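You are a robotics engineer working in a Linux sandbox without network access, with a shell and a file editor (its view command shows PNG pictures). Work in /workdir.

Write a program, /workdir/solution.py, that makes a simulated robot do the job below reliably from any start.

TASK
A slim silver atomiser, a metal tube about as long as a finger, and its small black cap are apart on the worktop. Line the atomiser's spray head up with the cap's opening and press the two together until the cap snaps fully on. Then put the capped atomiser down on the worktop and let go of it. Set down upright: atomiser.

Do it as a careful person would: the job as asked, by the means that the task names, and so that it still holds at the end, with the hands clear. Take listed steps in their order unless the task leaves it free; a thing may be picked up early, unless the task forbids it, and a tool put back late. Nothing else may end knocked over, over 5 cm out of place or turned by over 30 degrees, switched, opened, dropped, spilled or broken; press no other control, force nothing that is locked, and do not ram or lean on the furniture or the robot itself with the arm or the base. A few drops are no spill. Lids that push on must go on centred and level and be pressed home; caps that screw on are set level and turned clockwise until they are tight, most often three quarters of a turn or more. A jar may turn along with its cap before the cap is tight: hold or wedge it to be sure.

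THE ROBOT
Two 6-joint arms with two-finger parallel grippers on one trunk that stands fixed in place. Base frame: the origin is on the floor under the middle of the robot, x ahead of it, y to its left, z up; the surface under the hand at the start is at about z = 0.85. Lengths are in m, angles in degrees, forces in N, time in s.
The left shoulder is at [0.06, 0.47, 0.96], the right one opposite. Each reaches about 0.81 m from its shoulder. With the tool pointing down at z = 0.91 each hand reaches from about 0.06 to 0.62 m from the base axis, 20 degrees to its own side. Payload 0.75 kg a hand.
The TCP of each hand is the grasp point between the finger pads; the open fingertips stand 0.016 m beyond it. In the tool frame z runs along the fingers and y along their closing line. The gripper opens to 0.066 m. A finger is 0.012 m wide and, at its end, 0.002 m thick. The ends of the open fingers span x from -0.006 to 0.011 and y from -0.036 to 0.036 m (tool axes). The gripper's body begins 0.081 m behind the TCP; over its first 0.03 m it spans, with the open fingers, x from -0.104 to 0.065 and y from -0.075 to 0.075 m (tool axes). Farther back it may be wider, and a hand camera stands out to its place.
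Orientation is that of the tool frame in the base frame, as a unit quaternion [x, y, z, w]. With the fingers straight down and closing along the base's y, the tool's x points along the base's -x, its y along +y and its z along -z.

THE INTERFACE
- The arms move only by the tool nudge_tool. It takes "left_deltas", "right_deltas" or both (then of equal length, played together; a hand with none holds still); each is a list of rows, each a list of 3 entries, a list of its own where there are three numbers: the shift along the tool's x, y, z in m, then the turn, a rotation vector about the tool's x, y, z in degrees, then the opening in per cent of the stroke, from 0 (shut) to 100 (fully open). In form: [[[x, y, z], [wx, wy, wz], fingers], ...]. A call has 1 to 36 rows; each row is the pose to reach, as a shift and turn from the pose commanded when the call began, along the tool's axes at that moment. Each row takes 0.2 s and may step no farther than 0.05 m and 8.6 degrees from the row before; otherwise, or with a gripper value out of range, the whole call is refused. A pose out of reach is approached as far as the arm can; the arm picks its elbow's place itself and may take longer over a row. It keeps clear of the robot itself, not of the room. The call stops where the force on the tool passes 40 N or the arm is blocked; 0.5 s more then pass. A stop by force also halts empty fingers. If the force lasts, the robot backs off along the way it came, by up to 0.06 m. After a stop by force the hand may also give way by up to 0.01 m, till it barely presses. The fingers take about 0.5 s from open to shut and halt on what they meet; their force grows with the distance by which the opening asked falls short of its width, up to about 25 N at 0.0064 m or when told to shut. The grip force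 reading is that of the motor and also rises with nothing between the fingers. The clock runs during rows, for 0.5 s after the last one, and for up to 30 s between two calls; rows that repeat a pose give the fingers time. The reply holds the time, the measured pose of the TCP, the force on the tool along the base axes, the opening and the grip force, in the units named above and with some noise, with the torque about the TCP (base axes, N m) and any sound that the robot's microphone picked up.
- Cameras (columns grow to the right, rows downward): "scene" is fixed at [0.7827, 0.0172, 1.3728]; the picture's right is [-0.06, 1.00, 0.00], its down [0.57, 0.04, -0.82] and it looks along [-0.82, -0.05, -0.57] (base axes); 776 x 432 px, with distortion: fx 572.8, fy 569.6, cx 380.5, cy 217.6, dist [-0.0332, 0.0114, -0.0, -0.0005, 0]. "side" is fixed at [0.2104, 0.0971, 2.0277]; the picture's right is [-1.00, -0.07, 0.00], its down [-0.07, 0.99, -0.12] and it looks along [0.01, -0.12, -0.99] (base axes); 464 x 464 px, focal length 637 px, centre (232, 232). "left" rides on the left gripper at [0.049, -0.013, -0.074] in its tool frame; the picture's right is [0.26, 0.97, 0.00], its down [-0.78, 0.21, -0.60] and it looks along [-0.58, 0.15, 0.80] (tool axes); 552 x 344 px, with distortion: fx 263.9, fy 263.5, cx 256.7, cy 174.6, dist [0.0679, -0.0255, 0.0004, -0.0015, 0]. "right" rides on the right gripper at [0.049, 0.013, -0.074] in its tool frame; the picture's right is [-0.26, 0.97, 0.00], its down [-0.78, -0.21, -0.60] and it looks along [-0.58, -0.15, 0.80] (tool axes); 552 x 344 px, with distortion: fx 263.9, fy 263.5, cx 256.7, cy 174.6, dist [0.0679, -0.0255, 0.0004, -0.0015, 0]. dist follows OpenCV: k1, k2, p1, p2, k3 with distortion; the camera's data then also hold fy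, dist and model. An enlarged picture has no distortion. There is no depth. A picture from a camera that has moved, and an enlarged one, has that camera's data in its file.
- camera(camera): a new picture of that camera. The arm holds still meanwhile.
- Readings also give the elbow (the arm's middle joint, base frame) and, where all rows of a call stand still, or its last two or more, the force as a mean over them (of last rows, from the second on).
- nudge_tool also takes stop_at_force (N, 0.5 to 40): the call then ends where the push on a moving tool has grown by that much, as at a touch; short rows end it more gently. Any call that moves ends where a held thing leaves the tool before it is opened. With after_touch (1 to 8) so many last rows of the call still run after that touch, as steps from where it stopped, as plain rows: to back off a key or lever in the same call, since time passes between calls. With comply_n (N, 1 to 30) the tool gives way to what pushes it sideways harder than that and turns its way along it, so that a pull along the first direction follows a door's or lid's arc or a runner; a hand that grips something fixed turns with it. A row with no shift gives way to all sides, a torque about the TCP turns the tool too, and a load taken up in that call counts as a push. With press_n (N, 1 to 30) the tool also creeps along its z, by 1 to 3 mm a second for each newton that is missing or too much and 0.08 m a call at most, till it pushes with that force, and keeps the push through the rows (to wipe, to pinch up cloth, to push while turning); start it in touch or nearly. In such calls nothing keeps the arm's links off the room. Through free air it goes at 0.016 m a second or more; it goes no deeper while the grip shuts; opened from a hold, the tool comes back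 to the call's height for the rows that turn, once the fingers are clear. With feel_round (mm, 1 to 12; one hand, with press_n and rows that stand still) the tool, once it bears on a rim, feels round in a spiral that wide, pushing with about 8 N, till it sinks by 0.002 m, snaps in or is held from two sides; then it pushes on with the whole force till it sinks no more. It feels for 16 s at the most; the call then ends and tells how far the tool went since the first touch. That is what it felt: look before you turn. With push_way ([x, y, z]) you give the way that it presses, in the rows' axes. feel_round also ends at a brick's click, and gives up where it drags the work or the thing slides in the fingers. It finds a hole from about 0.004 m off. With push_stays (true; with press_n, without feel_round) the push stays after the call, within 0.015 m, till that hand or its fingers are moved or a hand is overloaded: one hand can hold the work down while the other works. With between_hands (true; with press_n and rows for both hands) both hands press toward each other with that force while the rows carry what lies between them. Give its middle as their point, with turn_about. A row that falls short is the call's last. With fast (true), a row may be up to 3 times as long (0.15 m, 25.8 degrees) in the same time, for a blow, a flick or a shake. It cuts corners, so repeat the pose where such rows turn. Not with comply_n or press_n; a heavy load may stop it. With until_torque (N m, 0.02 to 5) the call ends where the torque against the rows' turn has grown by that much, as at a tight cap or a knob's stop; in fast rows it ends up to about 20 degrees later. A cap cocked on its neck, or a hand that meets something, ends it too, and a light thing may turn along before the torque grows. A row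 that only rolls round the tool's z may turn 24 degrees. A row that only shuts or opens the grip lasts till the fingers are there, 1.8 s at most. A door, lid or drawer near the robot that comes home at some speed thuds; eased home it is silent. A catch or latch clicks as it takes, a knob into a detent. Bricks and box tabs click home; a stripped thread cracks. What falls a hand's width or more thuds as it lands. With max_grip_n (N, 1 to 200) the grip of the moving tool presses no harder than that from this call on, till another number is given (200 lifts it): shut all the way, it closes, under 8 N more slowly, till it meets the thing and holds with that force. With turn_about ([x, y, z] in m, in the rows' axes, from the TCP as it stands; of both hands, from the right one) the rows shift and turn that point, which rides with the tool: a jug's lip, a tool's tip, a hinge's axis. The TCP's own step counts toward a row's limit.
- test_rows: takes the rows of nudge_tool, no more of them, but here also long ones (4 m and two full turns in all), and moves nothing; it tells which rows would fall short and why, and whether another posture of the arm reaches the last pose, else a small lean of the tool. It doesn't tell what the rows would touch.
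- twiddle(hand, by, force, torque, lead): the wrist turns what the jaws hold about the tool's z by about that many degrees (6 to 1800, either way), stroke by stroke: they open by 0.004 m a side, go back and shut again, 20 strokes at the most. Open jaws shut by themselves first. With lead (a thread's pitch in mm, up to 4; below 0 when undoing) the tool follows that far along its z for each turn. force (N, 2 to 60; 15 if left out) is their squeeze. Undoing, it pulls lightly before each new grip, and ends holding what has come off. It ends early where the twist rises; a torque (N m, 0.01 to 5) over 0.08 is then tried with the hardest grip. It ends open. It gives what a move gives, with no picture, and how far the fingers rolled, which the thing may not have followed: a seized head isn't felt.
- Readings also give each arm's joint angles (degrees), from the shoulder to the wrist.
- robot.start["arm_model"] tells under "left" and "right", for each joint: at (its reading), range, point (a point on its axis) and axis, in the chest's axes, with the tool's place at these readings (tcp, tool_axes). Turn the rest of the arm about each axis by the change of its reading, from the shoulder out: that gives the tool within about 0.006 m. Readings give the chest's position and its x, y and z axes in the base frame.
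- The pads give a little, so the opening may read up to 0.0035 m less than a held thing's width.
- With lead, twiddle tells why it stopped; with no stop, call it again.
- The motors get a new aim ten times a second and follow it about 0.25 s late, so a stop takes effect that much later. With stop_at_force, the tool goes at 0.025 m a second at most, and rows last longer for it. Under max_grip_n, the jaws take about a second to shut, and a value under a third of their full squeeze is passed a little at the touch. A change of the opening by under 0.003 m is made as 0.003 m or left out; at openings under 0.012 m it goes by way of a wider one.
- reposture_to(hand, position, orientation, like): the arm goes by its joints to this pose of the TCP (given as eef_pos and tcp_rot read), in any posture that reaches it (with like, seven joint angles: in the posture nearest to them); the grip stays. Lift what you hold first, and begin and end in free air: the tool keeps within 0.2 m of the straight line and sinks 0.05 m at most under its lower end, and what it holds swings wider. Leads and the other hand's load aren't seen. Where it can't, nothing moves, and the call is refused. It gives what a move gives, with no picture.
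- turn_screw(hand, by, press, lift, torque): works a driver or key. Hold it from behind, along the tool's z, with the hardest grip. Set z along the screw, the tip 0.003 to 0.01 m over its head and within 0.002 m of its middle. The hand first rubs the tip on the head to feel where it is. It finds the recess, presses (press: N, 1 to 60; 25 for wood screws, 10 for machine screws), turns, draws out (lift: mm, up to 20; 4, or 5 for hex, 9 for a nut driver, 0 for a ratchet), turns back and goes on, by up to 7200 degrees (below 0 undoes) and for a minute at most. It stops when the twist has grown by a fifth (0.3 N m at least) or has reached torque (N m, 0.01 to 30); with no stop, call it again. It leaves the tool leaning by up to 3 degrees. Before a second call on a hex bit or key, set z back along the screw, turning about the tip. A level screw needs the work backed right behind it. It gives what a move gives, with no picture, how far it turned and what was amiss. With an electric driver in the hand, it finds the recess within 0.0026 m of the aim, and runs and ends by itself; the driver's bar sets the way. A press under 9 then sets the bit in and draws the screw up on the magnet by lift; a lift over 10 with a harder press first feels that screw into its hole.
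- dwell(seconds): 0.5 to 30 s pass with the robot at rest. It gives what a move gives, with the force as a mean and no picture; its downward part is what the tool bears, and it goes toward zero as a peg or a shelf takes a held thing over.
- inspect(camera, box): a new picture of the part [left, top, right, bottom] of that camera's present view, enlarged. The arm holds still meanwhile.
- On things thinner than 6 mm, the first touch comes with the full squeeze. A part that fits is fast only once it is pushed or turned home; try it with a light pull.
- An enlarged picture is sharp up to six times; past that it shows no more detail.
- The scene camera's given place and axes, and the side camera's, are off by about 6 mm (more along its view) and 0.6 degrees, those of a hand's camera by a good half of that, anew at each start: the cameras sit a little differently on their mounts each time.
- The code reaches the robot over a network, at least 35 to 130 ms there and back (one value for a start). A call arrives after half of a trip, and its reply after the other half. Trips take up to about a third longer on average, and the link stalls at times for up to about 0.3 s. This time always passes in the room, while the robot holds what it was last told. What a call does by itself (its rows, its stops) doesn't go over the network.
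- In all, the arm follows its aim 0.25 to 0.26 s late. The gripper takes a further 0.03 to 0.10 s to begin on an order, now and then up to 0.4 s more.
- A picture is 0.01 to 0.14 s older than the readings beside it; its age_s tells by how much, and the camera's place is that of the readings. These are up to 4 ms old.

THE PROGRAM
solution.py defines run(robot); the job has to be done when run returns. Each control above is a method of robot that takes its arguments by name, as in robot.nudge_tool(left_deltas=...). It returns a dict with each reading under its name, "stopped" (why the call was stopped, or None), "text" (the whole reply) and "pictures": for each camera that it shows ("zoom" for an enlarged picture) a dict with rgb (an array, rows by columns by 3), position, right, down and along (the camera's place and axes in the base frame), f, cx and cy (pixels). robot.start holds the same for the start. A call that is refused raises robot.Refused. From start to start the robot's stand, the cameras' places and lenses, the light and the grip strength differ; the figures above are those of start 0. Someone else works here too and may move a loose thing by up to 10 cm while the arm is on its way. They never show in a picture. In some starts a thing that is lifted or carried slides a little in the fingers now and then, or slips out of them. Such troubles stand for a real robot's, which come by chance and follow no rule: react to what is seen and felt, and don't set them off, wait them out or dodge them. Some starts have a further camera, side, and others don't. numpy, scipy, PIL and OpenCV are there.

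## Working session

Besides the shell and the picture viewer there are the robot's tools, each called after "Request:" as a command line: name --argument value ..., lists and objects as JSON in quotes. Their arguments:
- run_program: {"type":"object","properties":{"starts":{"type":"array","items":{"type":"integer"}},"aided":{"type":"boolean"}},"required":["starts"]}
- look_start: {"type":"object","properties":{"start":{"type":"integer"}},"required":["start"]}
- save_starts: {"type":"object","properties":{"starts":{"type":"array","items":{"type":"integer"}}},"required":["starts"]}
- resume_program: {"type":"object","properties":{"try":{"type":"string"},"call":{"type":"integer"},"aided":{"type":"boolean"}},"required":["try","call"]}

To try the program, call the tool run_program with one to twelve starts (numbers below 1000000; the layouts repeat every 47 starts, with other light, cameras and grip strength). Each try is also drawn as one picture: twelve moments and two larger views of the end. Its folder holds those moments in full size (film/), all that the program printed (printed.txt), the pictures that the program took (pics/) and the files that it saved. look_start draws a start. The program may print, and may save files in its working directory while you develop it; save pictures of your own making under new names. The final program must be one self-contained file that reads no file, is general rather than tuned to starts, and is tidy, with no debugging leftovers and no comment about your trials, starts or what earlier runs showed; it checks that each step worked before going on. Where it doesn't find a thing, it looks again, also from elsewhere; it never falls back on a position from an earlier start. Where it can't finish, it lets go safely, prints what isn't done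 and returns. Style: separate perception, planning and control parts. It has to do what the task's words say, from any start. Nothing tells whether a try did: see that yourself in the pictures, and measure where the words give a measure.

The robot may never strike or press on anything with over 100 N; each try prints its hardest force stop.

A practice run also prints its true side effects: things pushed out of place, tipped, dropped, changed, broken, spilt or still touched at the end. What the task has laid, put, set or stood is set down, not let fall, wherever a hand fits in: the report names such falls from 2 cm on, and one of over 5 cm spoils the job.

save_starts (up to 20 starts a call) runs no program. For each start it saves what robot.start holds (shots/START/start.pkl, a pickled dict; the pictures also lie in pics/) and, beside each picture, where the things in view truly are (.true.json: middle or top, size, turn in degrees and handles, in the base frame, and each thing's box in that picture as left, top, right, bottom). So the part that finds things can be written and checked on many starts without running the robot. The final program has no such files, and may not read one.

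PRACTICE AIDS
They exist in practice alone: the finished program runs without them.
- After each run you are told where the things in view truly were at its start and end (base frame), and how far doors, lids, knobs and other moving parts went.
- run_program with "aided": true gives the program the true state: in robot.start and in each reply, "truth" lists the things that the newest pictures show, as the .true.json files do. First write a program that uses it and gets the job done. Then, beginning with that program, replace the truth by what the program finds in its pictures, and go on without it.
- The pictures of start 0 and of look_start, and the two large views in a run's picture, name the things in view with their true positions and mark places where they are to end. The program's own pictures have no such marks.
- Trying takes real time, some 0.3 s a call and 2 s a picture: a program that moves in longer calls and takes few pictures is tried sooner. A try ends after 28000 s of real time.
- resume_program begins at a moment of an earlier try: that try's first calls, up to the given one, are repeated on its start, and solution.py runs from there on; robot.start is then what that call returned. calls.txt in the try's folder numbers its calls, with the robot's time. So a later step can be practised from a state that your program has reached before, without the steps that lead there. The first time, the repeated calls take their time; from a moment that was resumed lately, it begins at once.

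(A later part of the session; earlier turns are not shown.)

```bash
cd /workdir && cat src/p0_head.py src/p6_job.py
```

```text
"""Cap a slim atomiser with two hands and stand it upright on the worktop.

One hand takes the tube and holds it upright with its foot on the worktop. The other takes the cap,
centres it over the spray head under both hand cameras and presses it home. The capped tube is then
lifted, put down and let go. All lengths are in metres, all forces in newtons.
"""
import re
from collections import namedtuple
from itertools import islice

import cv2
import numpy as np
from scipy.spatial.transform import Rotation

MM = 0.001
DEG = np.pi / 180
UP = np.array([0.0, 0.0, 1.0])
TABLE_Z = 0.85

# The parts as stacks of cylinders (radius, from, to) along their axes. The tube's axis runs from its
# foot to its head, the cap's from its opening to its closed end.
RADIUS = 7.75 * MM
SHOULDER = 66.3 * MM
TUBE_LENGTH = 86 * MM
CAP_LENGTH = 25 * MM
BORE = 6.0 * MM
Shape = namedtuple("Shape", "name sections black")
TUBE = Shape("atomiser", ((RADIUS, 0, SHOULDER), (5.2 * MM, SHOULDER, 78.5 * MM), (4.2 * MM, 78.5 * MM, TUBE_LENGTH)), False)
CAP = Shape("cap", ((RADIUS, 0, CAP_LENGTH),), True)
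CAPPED = Shape("capped atomiser", ((RADIUS, 0, SHOULDER), (RADIUS, SHOULDER, SHOULDER + CAP_LENGTH)), False)


# ======================================================================================= geometry

def unit(v):
    return np.asarray(v, float) / np.linalg.norm(v, axis=-1, keepdims=True)


def level(v):
    """The horizontal part of a vector."""
    return np.array([v[0], v[1], 0.0])


def distance(a, b):
    return np.linalg.norm(a - b, axis=-1)


def azimuth(v):
    return np.arctan2(v[1], v[0])


def heading(angle):
    return np.array([np.cos(angle), np.sin(angle), 0.0])


def angle_between(a, b):
    return np.arctan2(np.linalg.norm(np.cross(a, b)), np.dot(a, b))


def turn(rotvec):
    return cv2.Rodrigues(np.asarray(rotvec, float))[0]


def rotvec(matrix):
    return Rotation.from_matrix(matrix).as_rotvec()


def turn_onto(a, b):
    """The smallest rotation that takes direction a to direction b."""
    normal = np.cross(a, b)
    return turn(normal / (np.linalg.norm(normal) + 1e-12) * angle_between(a, b))


class Frame(namedtuple("Frame", "p R")):
    """A place and the matrix of its axes."""

    def __matmul__(self, other):
        if isinstance(other, Part):
            return other._replace(foot=self.p + self.R @ other.foot, axis=self.R @ other.axis)
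        return Frame(self.p + self.R @ other.p, self.R @ other.R)

    def inverse(self):
        return Frame(-self.R.T @ self.p, self.R.T)

    def place(self, points):
        return self.p + points @ self.R.T

    def angle_to(self, other):
        return np.linalg.norm(rotvec(self.R.T @ other.R))

    def shifted(self, by):
        return Frame(self.p + by, self.R)

    def turned(self, rotation, about):
        return Frame(about + rotation @ (self.p - about), rotation @ self.R)


class Part(namedtuple("Part", "shape foot axis score", defaults=(0.0,))):
    """A shape in a pose, and how well a picture bore that out (0 to 1)."""

    @property
    def length(self):
        return self.shape.sections[-1][2]

    @property
    def middle(self):
        return self.at(self.length / 2)

    @property
    def standing(self):
        return abs(self.axis[2]) > 0.7

    @property
    def top(self):
        return self.at(self.length)

    @property
    def ends(self):
        return [self.foot, self.top]

    def at(self, height):
        return self.foot + height * self.axis

    def circle(self, height, radius, count):
        angles = np.arange(count) * 2 * np.pi / count
        return self.at(height) + radius * np.c_[np.cos(angles), np.sin(angles)] @ np.linalg.svd(self.axis[None])[2][1:]

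    def laid_flat(self):
        axis = unit(level(self.axis))
        return self._replace(foot=level(self.middle) + (TABLE_Z + RADIUS) * UP - self.length / 2 * axis, axis=axis)

    def reversed(self):
        return self._replace(foot=self.top, axis=-self.axis)


def cap_of(capped):
    return Part(CAP, capped.at(SHOULDER), capped.axis)


def best_of(parts):
    return max(parts, key=lambda part: part.score)


class Finder:
    """Keeps track of the parts that rest on the worktop."""

    def __init__(self, link, hands):
        self.hands = hands
        self.fixed = [Camera(link, name) for name in ("scene", "side") if name in link.robot.start["pictures"]]
        self.known, self.false_leads = {}, []
        # The shapes of the known parts that a hand has laid down, and whose way round is certain.
        self.laid = set()

    def note(self, part):
        self.known[part.shape] = part
        return part

    def forget(self, part, doubt):
        """The part is no longer known to be there. With doubt, what shows at that place counts for less from now on."""
        self.known.pop(part.shape, None)
        self.laid.discard(part.shape)
        if doubt:
            self.false_leads.append(part.middle)

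    def cameras(self):
        """Ever more places to look from: the fixed cameras, these again with the hands away, the free hands' cameras."""
        free = [hand for hand in self.hands if not hand.held]
        yield from self.fixed
        if any([hand.park() for hand in free]):
            yield from self.fixed
        for hand in free:
            for frame in lookout_frames(hand.kinematics):
                hand.swing_to(frame)
                yield hand.camera
            hand.park()

    def search(self, cameras, shapes):
        """Sightings of the shapes from one camera after the other, till one of them is clear."""
        found = []
        for camera in cameras:
            for part in filter(None, map(camera.find, shapes)):
                doubts = sum(distance(part.middle, place) < 0.03 for place in self.false_leads)
                found.append(part._replace(score=part.score - 0.1 * doubts))
            if any(map(is_clear, found)):
                break
        return found

    def glimpse(self, shape):
        """Whether a part is known or shows clearly in a fixed camera."""
        if shape not in self.known:
            for part in filter(is_clear, self.search(self.fixed, [shape])):
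                self.note(part)
        return shape in self.known

    def locate(self, *shapes):
        """A resting part of one of the shapes: as last seen, else the first clear sighting, else the best faint one."""
        found = [self.known[shape] for shape in shapes if shape in self.known] or self.search(self.cameras(), shapes)
        if not found:
            raise Mishap(f"the {shapes[0].name} is nowhere to be seen")
        return self.note(best_of(found))


class Job:
    """The steps of the task. After a mishap they begin again and skip what is already in place."""

    ATTEMPTS = 24

    def __init__(self, robot):
        self.link = Link(robot)
        self.hands = left, right = Hand(self.link, "left"), Hand(self.link, "right")
        left.other, right.other = right, left
        self.finder = Finder(self.link, self.hands)
        self.holder = self.capper = self.layout = None
        # Whether the holder has the atomiser's foot on the worktop.
        self.standing = False
        # The true vertical in the capper's readings, as the standing cap showed it.
        self.capper_up = None
        # How often the cap has been brought to the head in its present grip.
        self.tries = 0

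    def run(self):
        for _ in range(self.ATTEMPTS):
            try:
                self.back_off()
                self.choose_hands()
                if not self.link.snapped:
                    self.account_for_cap()
                    self.hold_upright()
                    self.brace()
                    self.put_cap_on()
                self.put_down()
                print("The atomiser is capped and stands on the worktop.")
                return
            except Mishap as mishap:
                print(f"Starting over: {mishap}.")
        self.give_up()

    def choose_hands(self):
        """The hand on the tube's side holds it, the other one brings the cap."""
        if self.holder:
            return
        tube, cap = self.finder.locate(TUBE), self.finder.locate(CAP)
        self.capper, self.holder = self.hands if tube.middle[1] < cap.middle[1] else self.hands[::-1]
        top_views = [TopView(View(camera.first)) for camera in self.finder.fixed]
        self.holder.spots, self.capper.spots = rank_spots(top_views, [tube, cap])

    def owner(self, part):
        return self.capper if part.shape is CAP else self.holder

    def atomiser_shapes(self):
        """What the atomiser may look like now. A cap that is not accounted for may sit loosely on it."""
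        if self.link.snapped:
            return [CAPPED]
        return [TUBE] if self.capper.held or CAP in self.finder.known else [TUBE, CAPPED]

    # ---- taking and laying down

    def pick_up(self, hand, part, grip_for):
        """Go to a resting part, look for it afresh, take it and lift it. Returns it as it rested."""
        if not hand.other.held:
            hand.other.park()
        hand.opening = 100.0
        for _ in range(3):
            hand.swing_to(stand_off(part, grip_for(part)))
            before, part = part, hand.camera.find_again(part)
            if not part:
                self.finder.forget(before, doubt=True)
                raise Mishap(f"the {before.shape.name} is not where it was")
            self.finder.note(part)
            miss = distance(level(part.middle), level(before.middle))
            if miss > 0.04 or grip_for(part).angle_to(grip_for(before)) > 25 * DEG:
                raise Mishap(f"the {part.shape.name} has moved")
            if miss < 0.02:
                break
        self.finder.forget(part, doubt=not is_clear(part))
        part = hand.close_in(part, grip_for)
        hand.grasp(part)
        hand.shift(0.04 * UP)
        return part

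    def lay_down(self, hand):
        """Lay what the hand holds on a free spot, the way that it is best taken again."""
        self.standing = self.standing and hand is not self.holder
        taker = self.owner(hand.held)
        others = list(self.finder.known.values()) + ([hand.other.load] if hand.other.held else [])
        spots = [spot for spot in taker.spots if all(distance(level(part.middle), level(spot)) > 0.1 for part in others)]
        frame = plan_laying(hand.kinematics, hand.held, taker.kinematics, spots, hand.other.hull)
        if frame:
            hand.shift(max(0.04 - hand.hull.height, 0) * UP)
            hand.swing_to(frame)
        hand.lower_to_touch(hand.hull.height + 0.03)
        part = hand.load
        hand.let_go()
        if frame:
            self.finder.laid.add(self.finder.note(part.laid_flat()).shape)

    def release(self, hand):
        """Leave what the hand holds on the worktop, and park."""
        if hand.held and hand is self.holder and self.standing:
            self.standing = False
            hand.press(0)
            hand.let_go()
        elif hand.held:
            self.lay_down(hand)
        hand.park()

    def fetch(self, hand, part, toward):
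        """Take a part in the working grip. One that lies awkwardly for that is laid anew first, by either hand.

        So is a cap that is found on its side: that shows which of its ends is open.
        """
        way_known = part.shape is not CAP or part.standing or CAP in self.finder.laid
        if way_known and can_take(hand.kinematics, part, working_grip(part, toward)):
            return self.pick_up(hand, part, lambda seen: working_grip(seen, toward))
        for helper in (hand, hand.other):
            way = plan_plain_grip(helper.kinematics, part)
            if way:
                if helper.held:
                    self.lay_down(helper)
                self.pick_up(helper, part, lambda seen: plain_grip(seen, *way))
                self.lay_down(helper)
                raise Mishap(f"the {part.shape.name} had to be laid anew")
        self.finder.forget(part, doubt=True)
        raise Mishap(f"the {part.shape.name} is out of reach")

    def check_grip(self, hand):
        shapes = self.atomiser_shapes() if hand is self.holder else [CAP]
        if not hand.look_at_load(shapes):
            name = hand.held.shape.name
            self.lay_down(hand)
            raise Mishap(f"the {name} had shifted in the fingers")

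    # ---- the tube

    def hold_upright(self):
        """End with the holder standing the atomiser on the worktop, clear of the cap."""
        holder, capper = self.holder, self.capper
        if holder.held:
            self.check_grip(holder)
        elif capper.held:
            capper.park()
        atomiser = holder.load if holder.held else self.finder.locate(*self.atomiser_shapes())
        cap_rests = atomiser.shape is TUBE and not capper.held
        room = room_for_cap(capper.kinematics, self.finder.locate(CAP)) if cap_rests else []
        if self.standing and leaves_room(holder.hull, room):
            return
        self.layout = plan_layout(holder.kinematics, capper.kinematics, holder.spots, room)
        if self.layout is None:
            self.release(holder)
            if cap_rests:
                self.take_cap()
            raise Mishap("there was no room for both hands to work")
        self.standing = False
        if not holder.held:
            self.fetch(holder, atomiser, self.layout.holder_toward)
            self.check_grip(holder)
        elif holder.hull.height < 0.03:
            holder.shift(0.04 * UP)
        holder.swing_to(upright_frame(holder.held, self.layout.spot + 0.035 * UP, UP, self.layout.holder_toward))
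        self.stand()

    def brace(self):
        """Hold the standing atomiser down on the worktop. If it has slid to the fingertips, take it deeper first."""
        holder = self.holder
        if holder.held.shape is TUBE and at_fingertips(holder.held):
            tube, self.standing = holder.load, False
            holder.press(0)
            holder.let_go()
            holder.grasp(holder.close_in(tube, lambda seen: working_grip(seen, self.layout.holder_toward)))
            self.standing = True
        holder.press(4)

    def true_axis(self):
        """The held atomiser's axis in the room. The arm's readings of it are some degrees off, so other cameras weigh in."""
        tube = self.holder.load
        estimates = [(tube.axis, np.eye(3), np.full(3, 4 * DEG))]
        witnesses = [(self.finder.fixed[0], UP, 0.8 * DEG)]
        if self.capper_up is not None and distance(self.capper.frame.p, tube.top) < 0.12:
            witnesses.append((self.capper.camera, self.capper_up, 1.5 * DEG))
        for camera, up, error in witnesses:
            if camera.field.shows(tube.middle):
                view = camera.close_up(tube.ends, 0.04)
                seen = weigh_by_tone(view, fit_part(view, tube, np.eye(3) * 0.012, np.eye(3)[:2] * 4 * DEG))
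                if seen.score > CLEARLY_SEEN and angle_between(seen.axis, tube.axis) < 14 * DEG:
                    deviations = np.array([error, 8 * DEG, 8 * DEG])
                    estimates.append((turn_onto(up, UP) @ seen.axis, sight_axes(view, seen), deviations))
        return unit(weighted_mean(estimates))

    def stand(self):
        """Straighten the atomiser, which is held just above the worktop, and lower it onto its foot."""
        holder = self.holder
        self.check_grip(holder)
        holder.move(holder.frame.turned(turn_onto(self.true_axis(), UP), holder.load.foot))
        if not holder.lower_to_touch(0.07):
            raise Mishap("the atomiser does not meet the worktop")
        self.standing = True

    def put_down(self):
        """Set the capped atomiser down afresh, let go, and see that it stands with the hands away."""
        holder = self.holder
        if self.standing:
            self.standing = False
            holder.shift(0.02 * UP)
            self.stand()
        else:
            self.hold_upright()
        self.capper.park()
        self.check_grip(holder)
        atomiser, self.standing = Part(CAPPED, level(holder.load.foot) + TABLE_Z * UP, UP), False
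        holder.let_go()
        holder.shift(0.08 * UP)
        holder.park()
        if not (self.finder.fixed[0].check(atomiser, 0.012) or self.finder.locate(CAPPED).axis[2] > 0.9):
            raise Mishap("the atomiser has fallen over")
        if not self.link.snapped:
            raise Mishap("the cap has come loose")

    # ---- the cap

    def account_for_cap(self):
        """A lost cap that doesn't show may be behind the holder, on its fingers or on the head: the holder then lets go."""
        if self.capper.held or CAP in self.finder.known:
            return
        self.capper.park()
        if not self.finder.glimpse(CAP):
            self.release(self.holder)
            self.finder.glimpse(CAP)

    def take_cap(self):
        cap = self.finder.locate(CAP)
        cap = self.fetch(self.capper, cap, side_approach(self.capper.kinematics, cap.middle))
        self.tries = 0
        if cap.standing:
            self.capper_up = cap.axis

    def take_cap_off(self):
        """Lift a cap that sits loosely on the atomiser."""
        capper, atomiser = self.capper, self.holder.load

        def grip_for(cap):
            return working_grip(cap, self.layout.capper_toward)

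        cap = cap_of(atomiser._replace(axis=UP))
        capper.opening = 75.0
        capper.swing_to(stand_off(cap, grip_for(cap)))
        seen = capper.camera.check(atomiser, 0.012)
        if not seen:
            self.standing = False
            raise Mishap("the loose cap is not in the capper's view")
        capper.grasp(capper.close_in(cap_of(seen), grip_for))
        capper.move(capper.frame.shifted(0.04 * UP), step=5 * MM)
        self.holder.held = self.holder.held._replace(shape=TUBE)

    def over_head(self, tube, gap):
        """The capper's frame with the cap in line with the tube, this far above the head."""
        return upright_frame(self.capper.held, tube.at(TUBE_LENGTH + gap), tube.axis, self.layout.capper_toward)

    def find_head(self):
        """Carry the cap toward the tube and find that in the capper's own readings, which differ from the holder's."""
        capper, toward = self.capper, self.layout.capper_toward
        tube = Part(TUBE, level(self.holder.load.foot) + TABLE_Z * UP, UP if self.capper_up is None else self.capper_up)
        back, aside = -heading(toward), heading(toward + capper.kinematics.side * np.pi / 2)

        def look(gap, offset, spread):
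            frame = self.over_head(tube, gap).shifted(offset)
            if frame.p[2] > capper.frame.p[2] + 0.01:
                capper.shift((frame.p - capper.frame.p) * UP)
            capper.swing_to(frame)
            view = capper.camera.close_up([tube.at(0.04), tube.top], 0.01 + 2.5 * spread)
            return fit_upright(view, tube, spread, SHOULDER, behind=capper.load)

        self.check_grip(capper)
        looks = (look(gap, 0.11 * back + side * aside, 0.012) for gap, side in ((0.048, 0.04), (0.03, 0.06), (0.06, -0.04)))
        tube = next((seen for seen in looks if seen.score > SEEN), None)
        tube = tube and look(0.024, 0.04 * back, 6 * MM)
        if not tube or tube.score < SEEN - 0.05:
            self.standing = False
            raise Mishap("the spray head is not in the capper's view")
        return tube

    def sight(self, tube, spread):
        """Look at cap and head from both hands. Returns the tube in the capper's readings, where it was known to this spread."""
        capper, holder = self.capper, self.holder
        sightings = [Sighting(tube, capper.load, np.eye(3), np.full(3, spread), np.full(3, spread / 0.05))]
        spread = max(spread, 3 * MM)
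        view = capper.camera.close_up([tube.at(0.055), capper.load.top], 0.01 + spread)
        cap = fit_held(view, capper.load, grip_of(capper.held)[0], 0.7)
        if cap.score < SEEN - 0.05:
            raise Mishap("the cap has shifted in the fingers")
        capper.held = capper.frame.inverse() @ cap
        head = fit_upright(view, tube, spread, 0.08, behind=cap)
        if head.score > SEEN:
            sightings.append(sighting_in(view, head, cap, 0.7 * DEG))
        tube = tube_under(cap, sightings)

        def cap_over(own):
            rotation = turn_onto(tube.axis, own.axis)
            return Frame(own.top - rotation @ tube.top, rotation) @ cap

        view = holder.camera.close_up([holder.load.at(0.05), cap_over(holder.load).at(0.015)], 0.012)
        own = fit_held(view, holder.load, grip_of(holder.held)[0], 0.5)
        if own.score > SEEN - 0.05:
            holder.held = holder.frame.inverse() @ own
            seen = fit_upright(view, cap_over(own), spread, 0, behind=own, opening=True)
            if seen.score > SEEN:
                sightings.append(sighting_in(view, own, seen, 2 * DEG))
        if len(sightings) < 2:
            raise Mishap("cap and spray head are not both in view")
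        return tube_under(cap, sightings)

    def line_up(self):
        """Bring the cap in line just over the head. Always coming from above, the joints rest the same way each time."""
        capper, tube = self.capper, self.find_head()
        for attempt in range(8):
            gap = max(12 - 6 * attempt, 4) * MM
            capper.move(self.over_head(tube, gap + 0.025), self.over_head(tube, gap), step=4 * MM)
            tube = self.sight(tube, 1.5 * MM if attempt else 5 * MM)
            cap = capper.load
            gap = (cap.foot - tube.top) @ tube.axis
            in_line = distance(cap.foot, tube.at(TUBE_LENGTH + gap)) < (0.7 + 0.15 * attempt) * MM
            if attempt and in_line and gap < 8 * MM and angle_between(cap.axis, tube.axis) < (2.5 + 0.3 * attempt) * DEG:
                return tube
        raise Mishap("the cap does not come in line with the spray head")

    def slip_on(self):
        """Lower the cap over the head to the tube's shoulder, feeling round for the opening if it bears on the head."""
        capper, shoulder = self.capper, self.line_up().at(SHOULDER)

        def height():
            return 0.0 if self.link.snapped else (capper.load.foot - shoulder)[2]

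        capper.lower_to_touch(height() + 4 * MM, 3 * MM)
        if height() > 6 * MM:
            capper.feel_round(12)
        if abs(height()) > 6 * MM:
            raise Mishap("the cap does not go over the spray head")

    def put_cap_on(self):
        """Press the cap home, and let go of it under a light push, since a slight pull would pop it off again."""
        capper = self.capper
        if self.holder.held.shape is CAPPED:
            self.take_cap_off()
        elif not capper.held:
            self.take_cap()
        elif self.tries >= 2:
            self.lay_down(capper)
            self.finder.laid.discard(CAP)
            raise Mishap("the cap needs a fresh look and grip")
        self.tries += 1
        self.slip_on()
        for force in (8, 12, 17, 24):
            if not self.link.snapped:
                capper.press(force)
        capper.press(5)
        if self.link.snapped:
            self.holder.held = self.holder.held._replace(shape=CAPPED)
            capper.let_go()
        if not self.link.snapped:
            raise Mishap("the cap has not snapped on")

    # ---- after a mishap

    def back_off(self):
        """Take the capper up and away from the head, and empty hands away from what they have lost."""
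        self.standing = self.standing and bool(self.holder.held)
        for hand in self.hands:
            if hand.held and hand is not self.owner(hand.held):
                self.lay_down(hand)
            elif hand.held and hand is self.capper and self.link.snapped:
                hand.let_go()
            if not hand.held and hand.opening < 75:
                hand.draw_back()
            in_the_way = hand.hull.gap(hand.other.hull) < 0.03 or hand.hull.height < 0.02
            if in_the_way and not (hand is self.holder and self.standing):
                hand.shift(0.05 * UP)

    def give_up(self):
        """Leave the parts on the worktop and the hands clear."""
        for hand in self.hands:
            try:
                self.release(hand)
            except Mishap as mishap:
                print(f"While letting go: {mishap}.")
        undone = "the capped atomiser may not be standing" if self.link.snapped else "the cap is not snapped onto the atomiser"
        print(f"Not done: {undone}.")


def run(robot):
    Job(robot).run()
```

```bash
cd /workdir && cat src/p5_arm.py src/p3_cam.py
```

```text
# ======================================================================================== control

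class Mishap(Exception):
    """A step did not work out. The job goes on from what is then seen and felt."""


class Link:
    """The robot with its latest readings. The cap is heard to snap as it takes, and to pop as it comes loose."""

    def __init__(self, robot):
        self.robot = robot
        self.reading = robot.start
        self.snapped = False

    def call(self, control, **arguments):
        try:
            reply = getattr(self.robot, control)(**arguments)
        except self.robot.Refused as refusal:
            raise Mishap(f"{control} was refused: {refusal}") from refusal
        if "left_eef_pos" in reply:
            self.reading = reply
        for sound in re.findall(r"snap|pop", " ".join(re.findall(r"heard.*", reply["text"]))):
            self.snapped = sound == "snap"
        return reply


class Arm:
    """Moves one hand along joint paths, aiming ahead by what the soft joints lose to friction and load."""

    SAG = np.radians([0, -0.35, 0, 0, 0, 0])
    FRICTION = np.radians([0.08, 0.8, 0.25, 0.1, 0.1, 0.05])
    STIFFNESS = np.array([200.0, 216.0, 380.0, 60.0, 165.0, 60.0])

    def __init__(self, link, side):
        self.link, self.side = link, side
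        self.kinematics = Kinematics(link.robot.start, side)
        self.aim = self.kinematics.pose(self.joints + self.SAG)
        self.opening = 100.0

    def read(self, name):
        return np.array(self.link.reading[f"{self.side}_{name}"], float)

    @property
    def frame(self):
        return Frame(self.read("eef_pos"), Rotation.from_quat(self.read("tcp_rot")).as_matrix())

    @property
    def joints(self):
        return self.kinematics.approach(self.frame, np.radians(self.read("joint angles"))[Kinematics.JOINTS])[0]

    @property
    def width(self):
        return float(self.read("gripper_width"))

    @property
    def fingers(self):
        return Fingers(self.frame, self.width)

    def send(self, aims, **options):
        """Play the frames as rows. Returns the last reply."""
        for first in range(0, len(aims), 36):
            batch = aims[first:first + 36]
            steps = [self.aim.inverse() @ aim for aim in batch]
            rows = [[step.p.tolist(), np.degrees(rotvec(step.R)).tolist(), self.opening] for step in steps]
            reply = self.link.call("nudge_tool", **{f"{self.side}_deltas": rows}, **options)
            self.aim = self.frame if reply["stopped"] else batch[-1]
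            if reply["stopped"]:
                break
        return reply

    def rows_through(self, aims, stride=0.03):
        """Frames through the joint aims, close enough together to be rows."""
        frames, joints = [self.aim], self.kinematics.approach(self.aim, self.joints)[0]
        for aim in aims:
            for count in range(1, 200):
                more = [self.kinematics.pose(joints + (aim - joints) * k / count) for k in range(1, count + 1)]
                pairs = zip(frames[-1:] + more, more)
                if all(distance(a.p, b.p) < stride and a.angle_to(b) < 8 * DEG for a, b in pairs):
                    break
            frames, joints = frames + more, aim
        return frames[1:]

    def follow(self, path, force=0.0, free=True):
        """Go along a joint path and push down with the force at its end.

        Rows are relative, so after a move through free air the aim is tied anew to where the hand came to rest:
        fully after a long move, by half after a short one, whose scatter would else pass on to the next.
        """
        start, way, last, aims = self.frame, np.zeros(6), self.joints, []
        for joints in path:
            way, last = np.clip(way + (joints - last) / (0.08 * DEG), -1, 1), joints
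            aims.append(joints + self.SAG + way * self.FRICTION)
        aims[-1] = aims[-1] - force * self.kinematics.chain(last)[1][2] / self.STIFFNESS
        rows = self.rows_through(aims)
        reply = self.send(rows + rows[-1:])
        if free and reply["stopped"]:
            raise Mishap(f"the {self.side} arm was stopped: {reply['stopped']}")
        if free:
            joints, share = self.joints, 1.0 if distance(start.p, self.frame.p) > 0.025 else 0.5
            lead = np.clip(aims[-1] - self.SAG - joints, -self.FRICTION, self.FRICTION)
            tied = joints + self.SAG + np.where(np.abs(way) == 1, way * self.FRICTION, lead)
            self.aim = self.kinematics.pose(aims[-1] + share * (tied - aims[-1]))

    def line_through(self, targets, step):
        start, joints, path = self.frame, self.joints, []
        for target in targets:
            twist = rotvec(target.R @ start.R.T)
            count = int(np.ceil(max(1, distance(target.p, start.p) / step, start.angle_to(target) / (4 * DEG))))
            for share in np.arange(1, count + 1) / count:
                frame = Frame(start.p + share * (target.p - start.p), turn(share * twist) @ start.R)
                joints = self.kinematics.approach(frame, joints)[0]
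                path.append(joints)
            start = target
        return path

    def move(self, *targets, step=0.015):
        """Go straight from target to target through free air."""
        self.follow(self.line_through(targets, step))

    def shift(self, by):
        self.move(self.frame.shifted(by))

    def press(self, force):
        """Push down with this force on what the hand bears on; no force eases off."""
        self.follow([self.joints], force, free=False)

    def lower_to_touch(self, at_most, step=4.5 * MM):
        """Go down in short steps till the hand stalls and the force grows, then ease off. Tells whether it touched.

        The force reading includes the joints' friction, which shows while the hand goes freely.
        """
        friction, touched = 11.0, False
        self.follow(self.line_through([self.frame.shifted(-step * UP)], step / 2), free=False)
        for _ in range(int(at_most / step) + 4):
            before = self.frame.p
            stopped = self.send([self.aim.shifted(-step * UP)] * 3)["stopped"]
            sunk, force = (before - self.frame.p)[2], self.read("ft_force")[2]
            touched = bool(stopped) or sunk < step / 2 and force > friction + 5
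            if touched:
                break
            if sunk > 0.75 * step:
                friction = np.clip(force, 6, friction + 1)
        self.press(0)
        return touched

    def feel_round(self, force):
        """Search in a small spiral till what the hand holds sinks, push on down, and ease off."""
        self.send([self.aim] * 10, press_n=force, feel_round=4, push_way=(self.aim.R.T @ -UP).tolist())
        self.aim = self.frame
        self.press(0)

    def set_opening(self, opening):
        self.opening = float(opening)
        self.send([self.aim] * 3)


class Hand(Arm):
    """An arm with its camera and the part that it holds, which is kept in the tool's frame."""

    def __init__(self, link, side):
        super().__init__(link, side)
        self.camera = Camera(link, side, self)
        self.held = None
        self.other = None
        # Free places on the worktop for this hand's part, best first.
        self.spots = None

    @property
    def hull(self):
        return Hull(self.frame, self.held)

    @property
    def load(self):
        self.check_hold()
        return self.frame @ self.held

    def check_hold(self):
        if self.held and not 1.3 * RADIUS < self.width < 2.5 * RADIUS:
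            name, self.held = self.held.shape.name, None
            raise Mishap(f"the {name} is not in the {self.side} hand")

    def send(self, aims, **options):
        reply = super().send(aims, **options)
        self.check_hold()
        return reply

    def swing_to(self, frame):
        """Go to a far or much turned frame, keeping clear of the worktop and the other hand."""
        goal, other = self.kinematics.posture(frame), self.other.hull
        if goal is None:
            raise Mishap(f"the {self.side} arm does not reach its goal")
        ends = [self.hull, Hull(frame, self.held)]
        height, gap = min(0.05, *(hull.height for hull in ends)), min(0.05, *(hull.gap(other) for hull in ends))

        def keeps_clear(tool):
            hull = Hull(tool, self.held)
            return hull.height > height - 2 * MM and hull.gap(other) > gap - 5 * MM

        for _ in range(3):
            self.follow(self.kinematics.swing(self.joints, goal, keeps_clear))
            if distance(self.frame.p, frame.p) < 0.02 and self.frame.angle_to(frame) < 4 * DEG:
                return
        raise Mishap(f"the {self.side} arm falls short of its goal")

    def move(self, *targets, **options):
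        super().move(*targets, **options)
        if distance(self.frame.p, targets[-1].p) > 0.02:
            self.swing_to(targets[-1])

    def park(self):
        """Go out of the way. Tells whether that took a move."""
        frame = parking_frame(self.kinematics)
        is_out = distance(self.frame.p, frame.p) > 0.03
        if is_out:
            self.swing_to(frame)
        return is_out

    def look_at(self, part, *spreads):
        seen = self.camera.check(part, *spreads)
        if seen is None:
            raise Mishap(f"the {part.shape.name} is no longer in front of the {self.side} hand")
        return seen

    def close_in(self, part, grip_for):
        """From the stand-off, bring the open fingers round a resting part under the camera. Returns the part as last seen."""
        self.opening = 75.0
        self.move(stand_off(part, grip_for(part), 0.35))
        part = self.look_at(part, 6 * MM)
        reach_round = self.reach_round_standing if part.standing else self.reach_round_lying
        for attempt in range(3):
            part, in_place = reach_round(part, grip_for, attempt)
            if in_place:
                return part
        raise Mishap(f"the {self.side} hand does not settle round the {part.shape.name}")

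    def reach_round_standing(self, part, grip_for, attempt):
        grip = grip_for(part)
        run_up = [stand_off(part, grip, 0.2)] if attempt else []
        self.move(*run_up, grip, step=6 * MM)
        part = self.look_at(part, 3 * MM)
        return part, distance(self.frame.p, grip_for(part).p) < (3 + 1.5 * attempt) * MM

    def reach_round_lying(self, part, grip_for, attempt):
        """Set the fingertips on the worktop. That tells the part's height better than a picture does."""
        grip = grip_for(part)
        self.move(Frame(level(grip.p) + max(self.frame.p[2], grip.p[2] + 0.02) * UP, grip.R))
        if not self.lower_to_touch(self.frame.p[2] - grip.p[2] + 0.02):
            raise Mishap(f"the {self.side} hand does not find the worktop")
        above = (self.frame.p - grip.p)[2] - MM
        if above < (8 + 3 * attempt) * MM:
            part = self.look_at(part._replace(foot=part.foot + above * UP), 4 * MM, 1.5 * MM)
            miss = grip_for(part).p - self.frame.p
            if abs(miss @ part.axis) < 0.06 * part.length + (1.5 + attempt) * MM and abs(miss @ grip.R[:, 1]) < 7.5 * MM:
                return part, True
        self.shift(0.03 * UP)
        return part, False

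    def grasp(self, part):
        """Shut the fingers, which centres the part between them."""
        local = self.frame.inverse() @ part
        height, axis = grip_of(local)[0], unit(local.axis * [1, 0, 1])
        self.set_opening(0)
        self.held = Part(part.shape, local.at(height) * [1, 0, 1] - height * axis, axis)
        self.check_hold()

    def look_at_load(self, shapes):
        """See anew which of the shapes is held and how it sits. Tells whether it was seen and is still held well."""
        view = self.camera.close_up(self.load.ends, 0.02)
        for slack, enough in ((1, CLEARLY_SEEN + 0.05), (2.5, SEEN)):
            fits = [fit_held(view, self.load._replace(shape=shape), grip_of(self.held)[0], slack) for shape in shapes]
            seen = max(fits, key=lambda fit: weigh_by_tone(view, fit).score)
            if seen.score > enough:
                self.held = self.frame.inverse() @ seen
                return well_held(self.held)
        return False

    def let_go(self):
        """Open a little first, so that the part settles between the fingers, then draw back."""
        standing, self.held = self.load.standing, None
        self.set_opening(30)
        self.draw_back(standing)

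    def draw_back(self, along_fingers=True):
        self.set_opening(75)
        self.shift(-0.05 * self.frame.R[:, 2] + 0.01 * UP if along_fingers else 0.06 * UP)


class Fingers:
    """A hand's two fingers, each a wedge that narrows to its tip."""

    # In the tool's frame, with the fingers shut: the edges that the hand's camera sees against the background.
    EDGES = np.array([[14.5, 15.6, -14], [9.2, 0.2, 16], [-1.0, 0.1, 16], [-11.6, 2.9, -14]]) * MM
    TIP = np.array([7, 0, 16]) * MM

    def __init__(self, tool, width):
        self.tool, self.width = tool, width

    def outline(self):
        """Points on the fingertips' edges and the edges' directions."""
        points, tangents = [], []
        for side in (1, -1):
            corners = (self.EDGES + [0, self.width / 2, 0]) * [1, side, 1]
            for a, b, count in zip(corners, corners[1:], (12, 8, 12)):
                points += [a + (b - a) * (k + 1) / (count + 1) for k in range(count)]
                tangents += [(a - b) * side] * count
        return self.tool.p + np.array(points) @ self.tool.R.T, np.array(tangents) @ self.tool.R.T

    def contain(self, points, margin):
        x, y, z = np.moveaxis((points - self.tool.p) @ self.tool.R, -1, 0)
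        back, y = 16 * MM - z, np.abs(y) - self.width / 2
        return ((back > -margin) & (back < 0.12) & (x > -1 * MM - 0.35 * back - margin) & (x < 9.2 * MM + 0.18 * back + margin)
                & (y > 0.06 * back - margin) & (y < 1 * MM + 0.52 * back + margin))

    def cover(self, points, eye, margin):
        """Which points the fingers hide from the eye."""
        along = np.r_[np.arange(2, 20, 1), np.arange(20, 120, 2)] * MM
        return self.contain(points[:, None] + unit(eye - points)[:, None] * along[:, None], margin).any(axis=1)


def find_mount_error(view, fingers):
    """How far a hand's camera sits from its given place, from where it sees its own fingertips; and the fit's score."""
    points, tangents = fingers.outline()
    pixels = view.project(points)
    edges = EdgeMap(view, (pixels.min(axis=0) - 40, pixels.max(axis=0) + 40), True)
    step = view.project(points + 0.01 * tangents) - pixels
    normal = np.arctan2(-step[:, 0], step[:, 1])
    spread = np.diag([3, 3, 6]) * MM @ view.frame.R.T

    def merit(x):
        seen = view.project(points - (x @ spread)[:, None])
        return edges.sample(seen[..., 0], seen[..., 1], normal).mean(axis=1)

    best = search(edges, merit, 3, (8, 4, 2, 0), population=120)
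    return best @ spread, merit(best[None])[0]


class Camera:
    """A fixed camera, or with an arm the one on its hand."""

    def __init__(self, link, name, arm=None):
        self.link, self.name, self.arm = link, name, arm
        self.first = link.robot.start["pictures"][name]
        self.mount_error, self.calibrated = np.zeros(3), False
        if arm:
            self.mount = arm.frame.inverse() @ View.given_frame(self.first)
            self.calibrate(self.first)

    def calibrate(self, picture):
        """Correct the mount by the open fingertips, if they show clearly."""
        error, score = find_mount_error(View(picture), self.arm.fingers)
        if score > 0.5:
            self.mount_error, self.calibrated = error @ self.arm.frame.R, True

    def view_of(self, picture, frame=None):
        if not self.arm:
            return View(picture)
        frame = frame or View.given_frame(picture)
        return View(picture, frame.shifted(self.arm.frame.R @ self.mount_error), self.arm.fingers)

    @property
    def field(self):
        """Where things would show in a picture taken now."""
        return self.view_of(self.first, self.arm and self.arm.frame @ self.mount)

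    def picture(self):
        picture = self.link.call("camera", camera=self.name)["pictures"][self.name]
        if self.arm and not self.calibrated and self.arm.width > 0.06:
            self.calibrate(picture)
        return self.view_of(picture)

    def close_up(self, points, margin):
        """A view enlarged to the points and a margin around them."""
        field = self.field
        pixels = field.project(points)
        half = np.ptp(pixels, axis=0) / 2 + margin * field.scale_at(np.mean(points, axis=0))
        zoom = np.clip(np.min(field.size / 2 / half), 1, 6)
        if zoom < 1.15:
            return self.picture()
        half = field.size / 2 / zoom
        middle = np.clip((pixels.min(axis=0) + pixels.max(axis=0)) / 2, half, field.size - half)
        box = [int(round(edge)) for edge in np.r_[middle - half, middle + half]]
        return self.view_of(self.link.call("inspect", camera=self.name, box=box)["pictures"]["zoom"])

    def check(self, part, spread, height_spread=None):
        """The resting part as it is seen now, near where it is thought to be, or None."""
        view = self.close_up(part.ends, RADIUS + 2.5 * spread)
        seen = fit_resting(view, part, spread, height_spread or (spread if self.arm else 3 * MM), alone=False)
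        if seen.score < SEEN:
            return None
        return orient_cap(view, seen) if part.shape is CAP else seen

    def find(self, shape, earlier=None):
        """Search the whole picture for a resting part, first near where it was earlier. None if it doesn't show."""
        guesses = TopView(self.picture()).guesses(shape)
        if earlier:
            guesses.append(earlier._replace(score=0.3))
            guesses.sort(key=lambda guess: distance(guess.middle, earlier.middle) / 0.15 - np.log(guess.score))
        found = []
        for _ in range(4):
            if not guesses or any(map(is_clear, found)):
                break
            place = guesses[0].middle
            rivals = [guess for guess in guesses if distance(guess.middle, place) < 0.025]
            guesses = [guess for guess in guesses if distance(guess.middle, place) >= 0.025]
            found.append(self.decide(rivals, earlier))
        found = [part for part in found if part.score > (CLEARLY_SEEN if shape is CAP else FAINTLY_SEEN)]
        return best_of(found) if found else None

    def find_again(self, part):
        """A part that was seen before. A standing atomiser rises above a low camera's horizon, where the map ends."""
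        return self.check(part, 0.012) if part.standing and part.shape is not CAP else self.find(part.shape, part)

    def decide(self, rivals, earlier):
        """The best of several poses for one blob, by an enlarged picture."""
        view, shape = self.close_up(rivals[0].ends, 0.025), rivals[0].shape
        if shape is not CAP:
            rivals = rivals + [rival.reversed() for rival in rivals if not rival.standing]
        fits = [fit_resting(view, rival, 7 * MM, (7 if self.arm else 3) * MM, alone=True) for rival in rivals]
        if shape is not CAP:
            return best_of(fits)
        standing = earlier is None or earlier.standing
        cap = max(fits, key=lambda fit: fit.score + 0.06 * (fit.standing == standing))
        if earlier and not cap.standing and cap.axis @ earlier.axis < 0:
            cap = cap.reversed()
        return orient_cap(view, cap)
```

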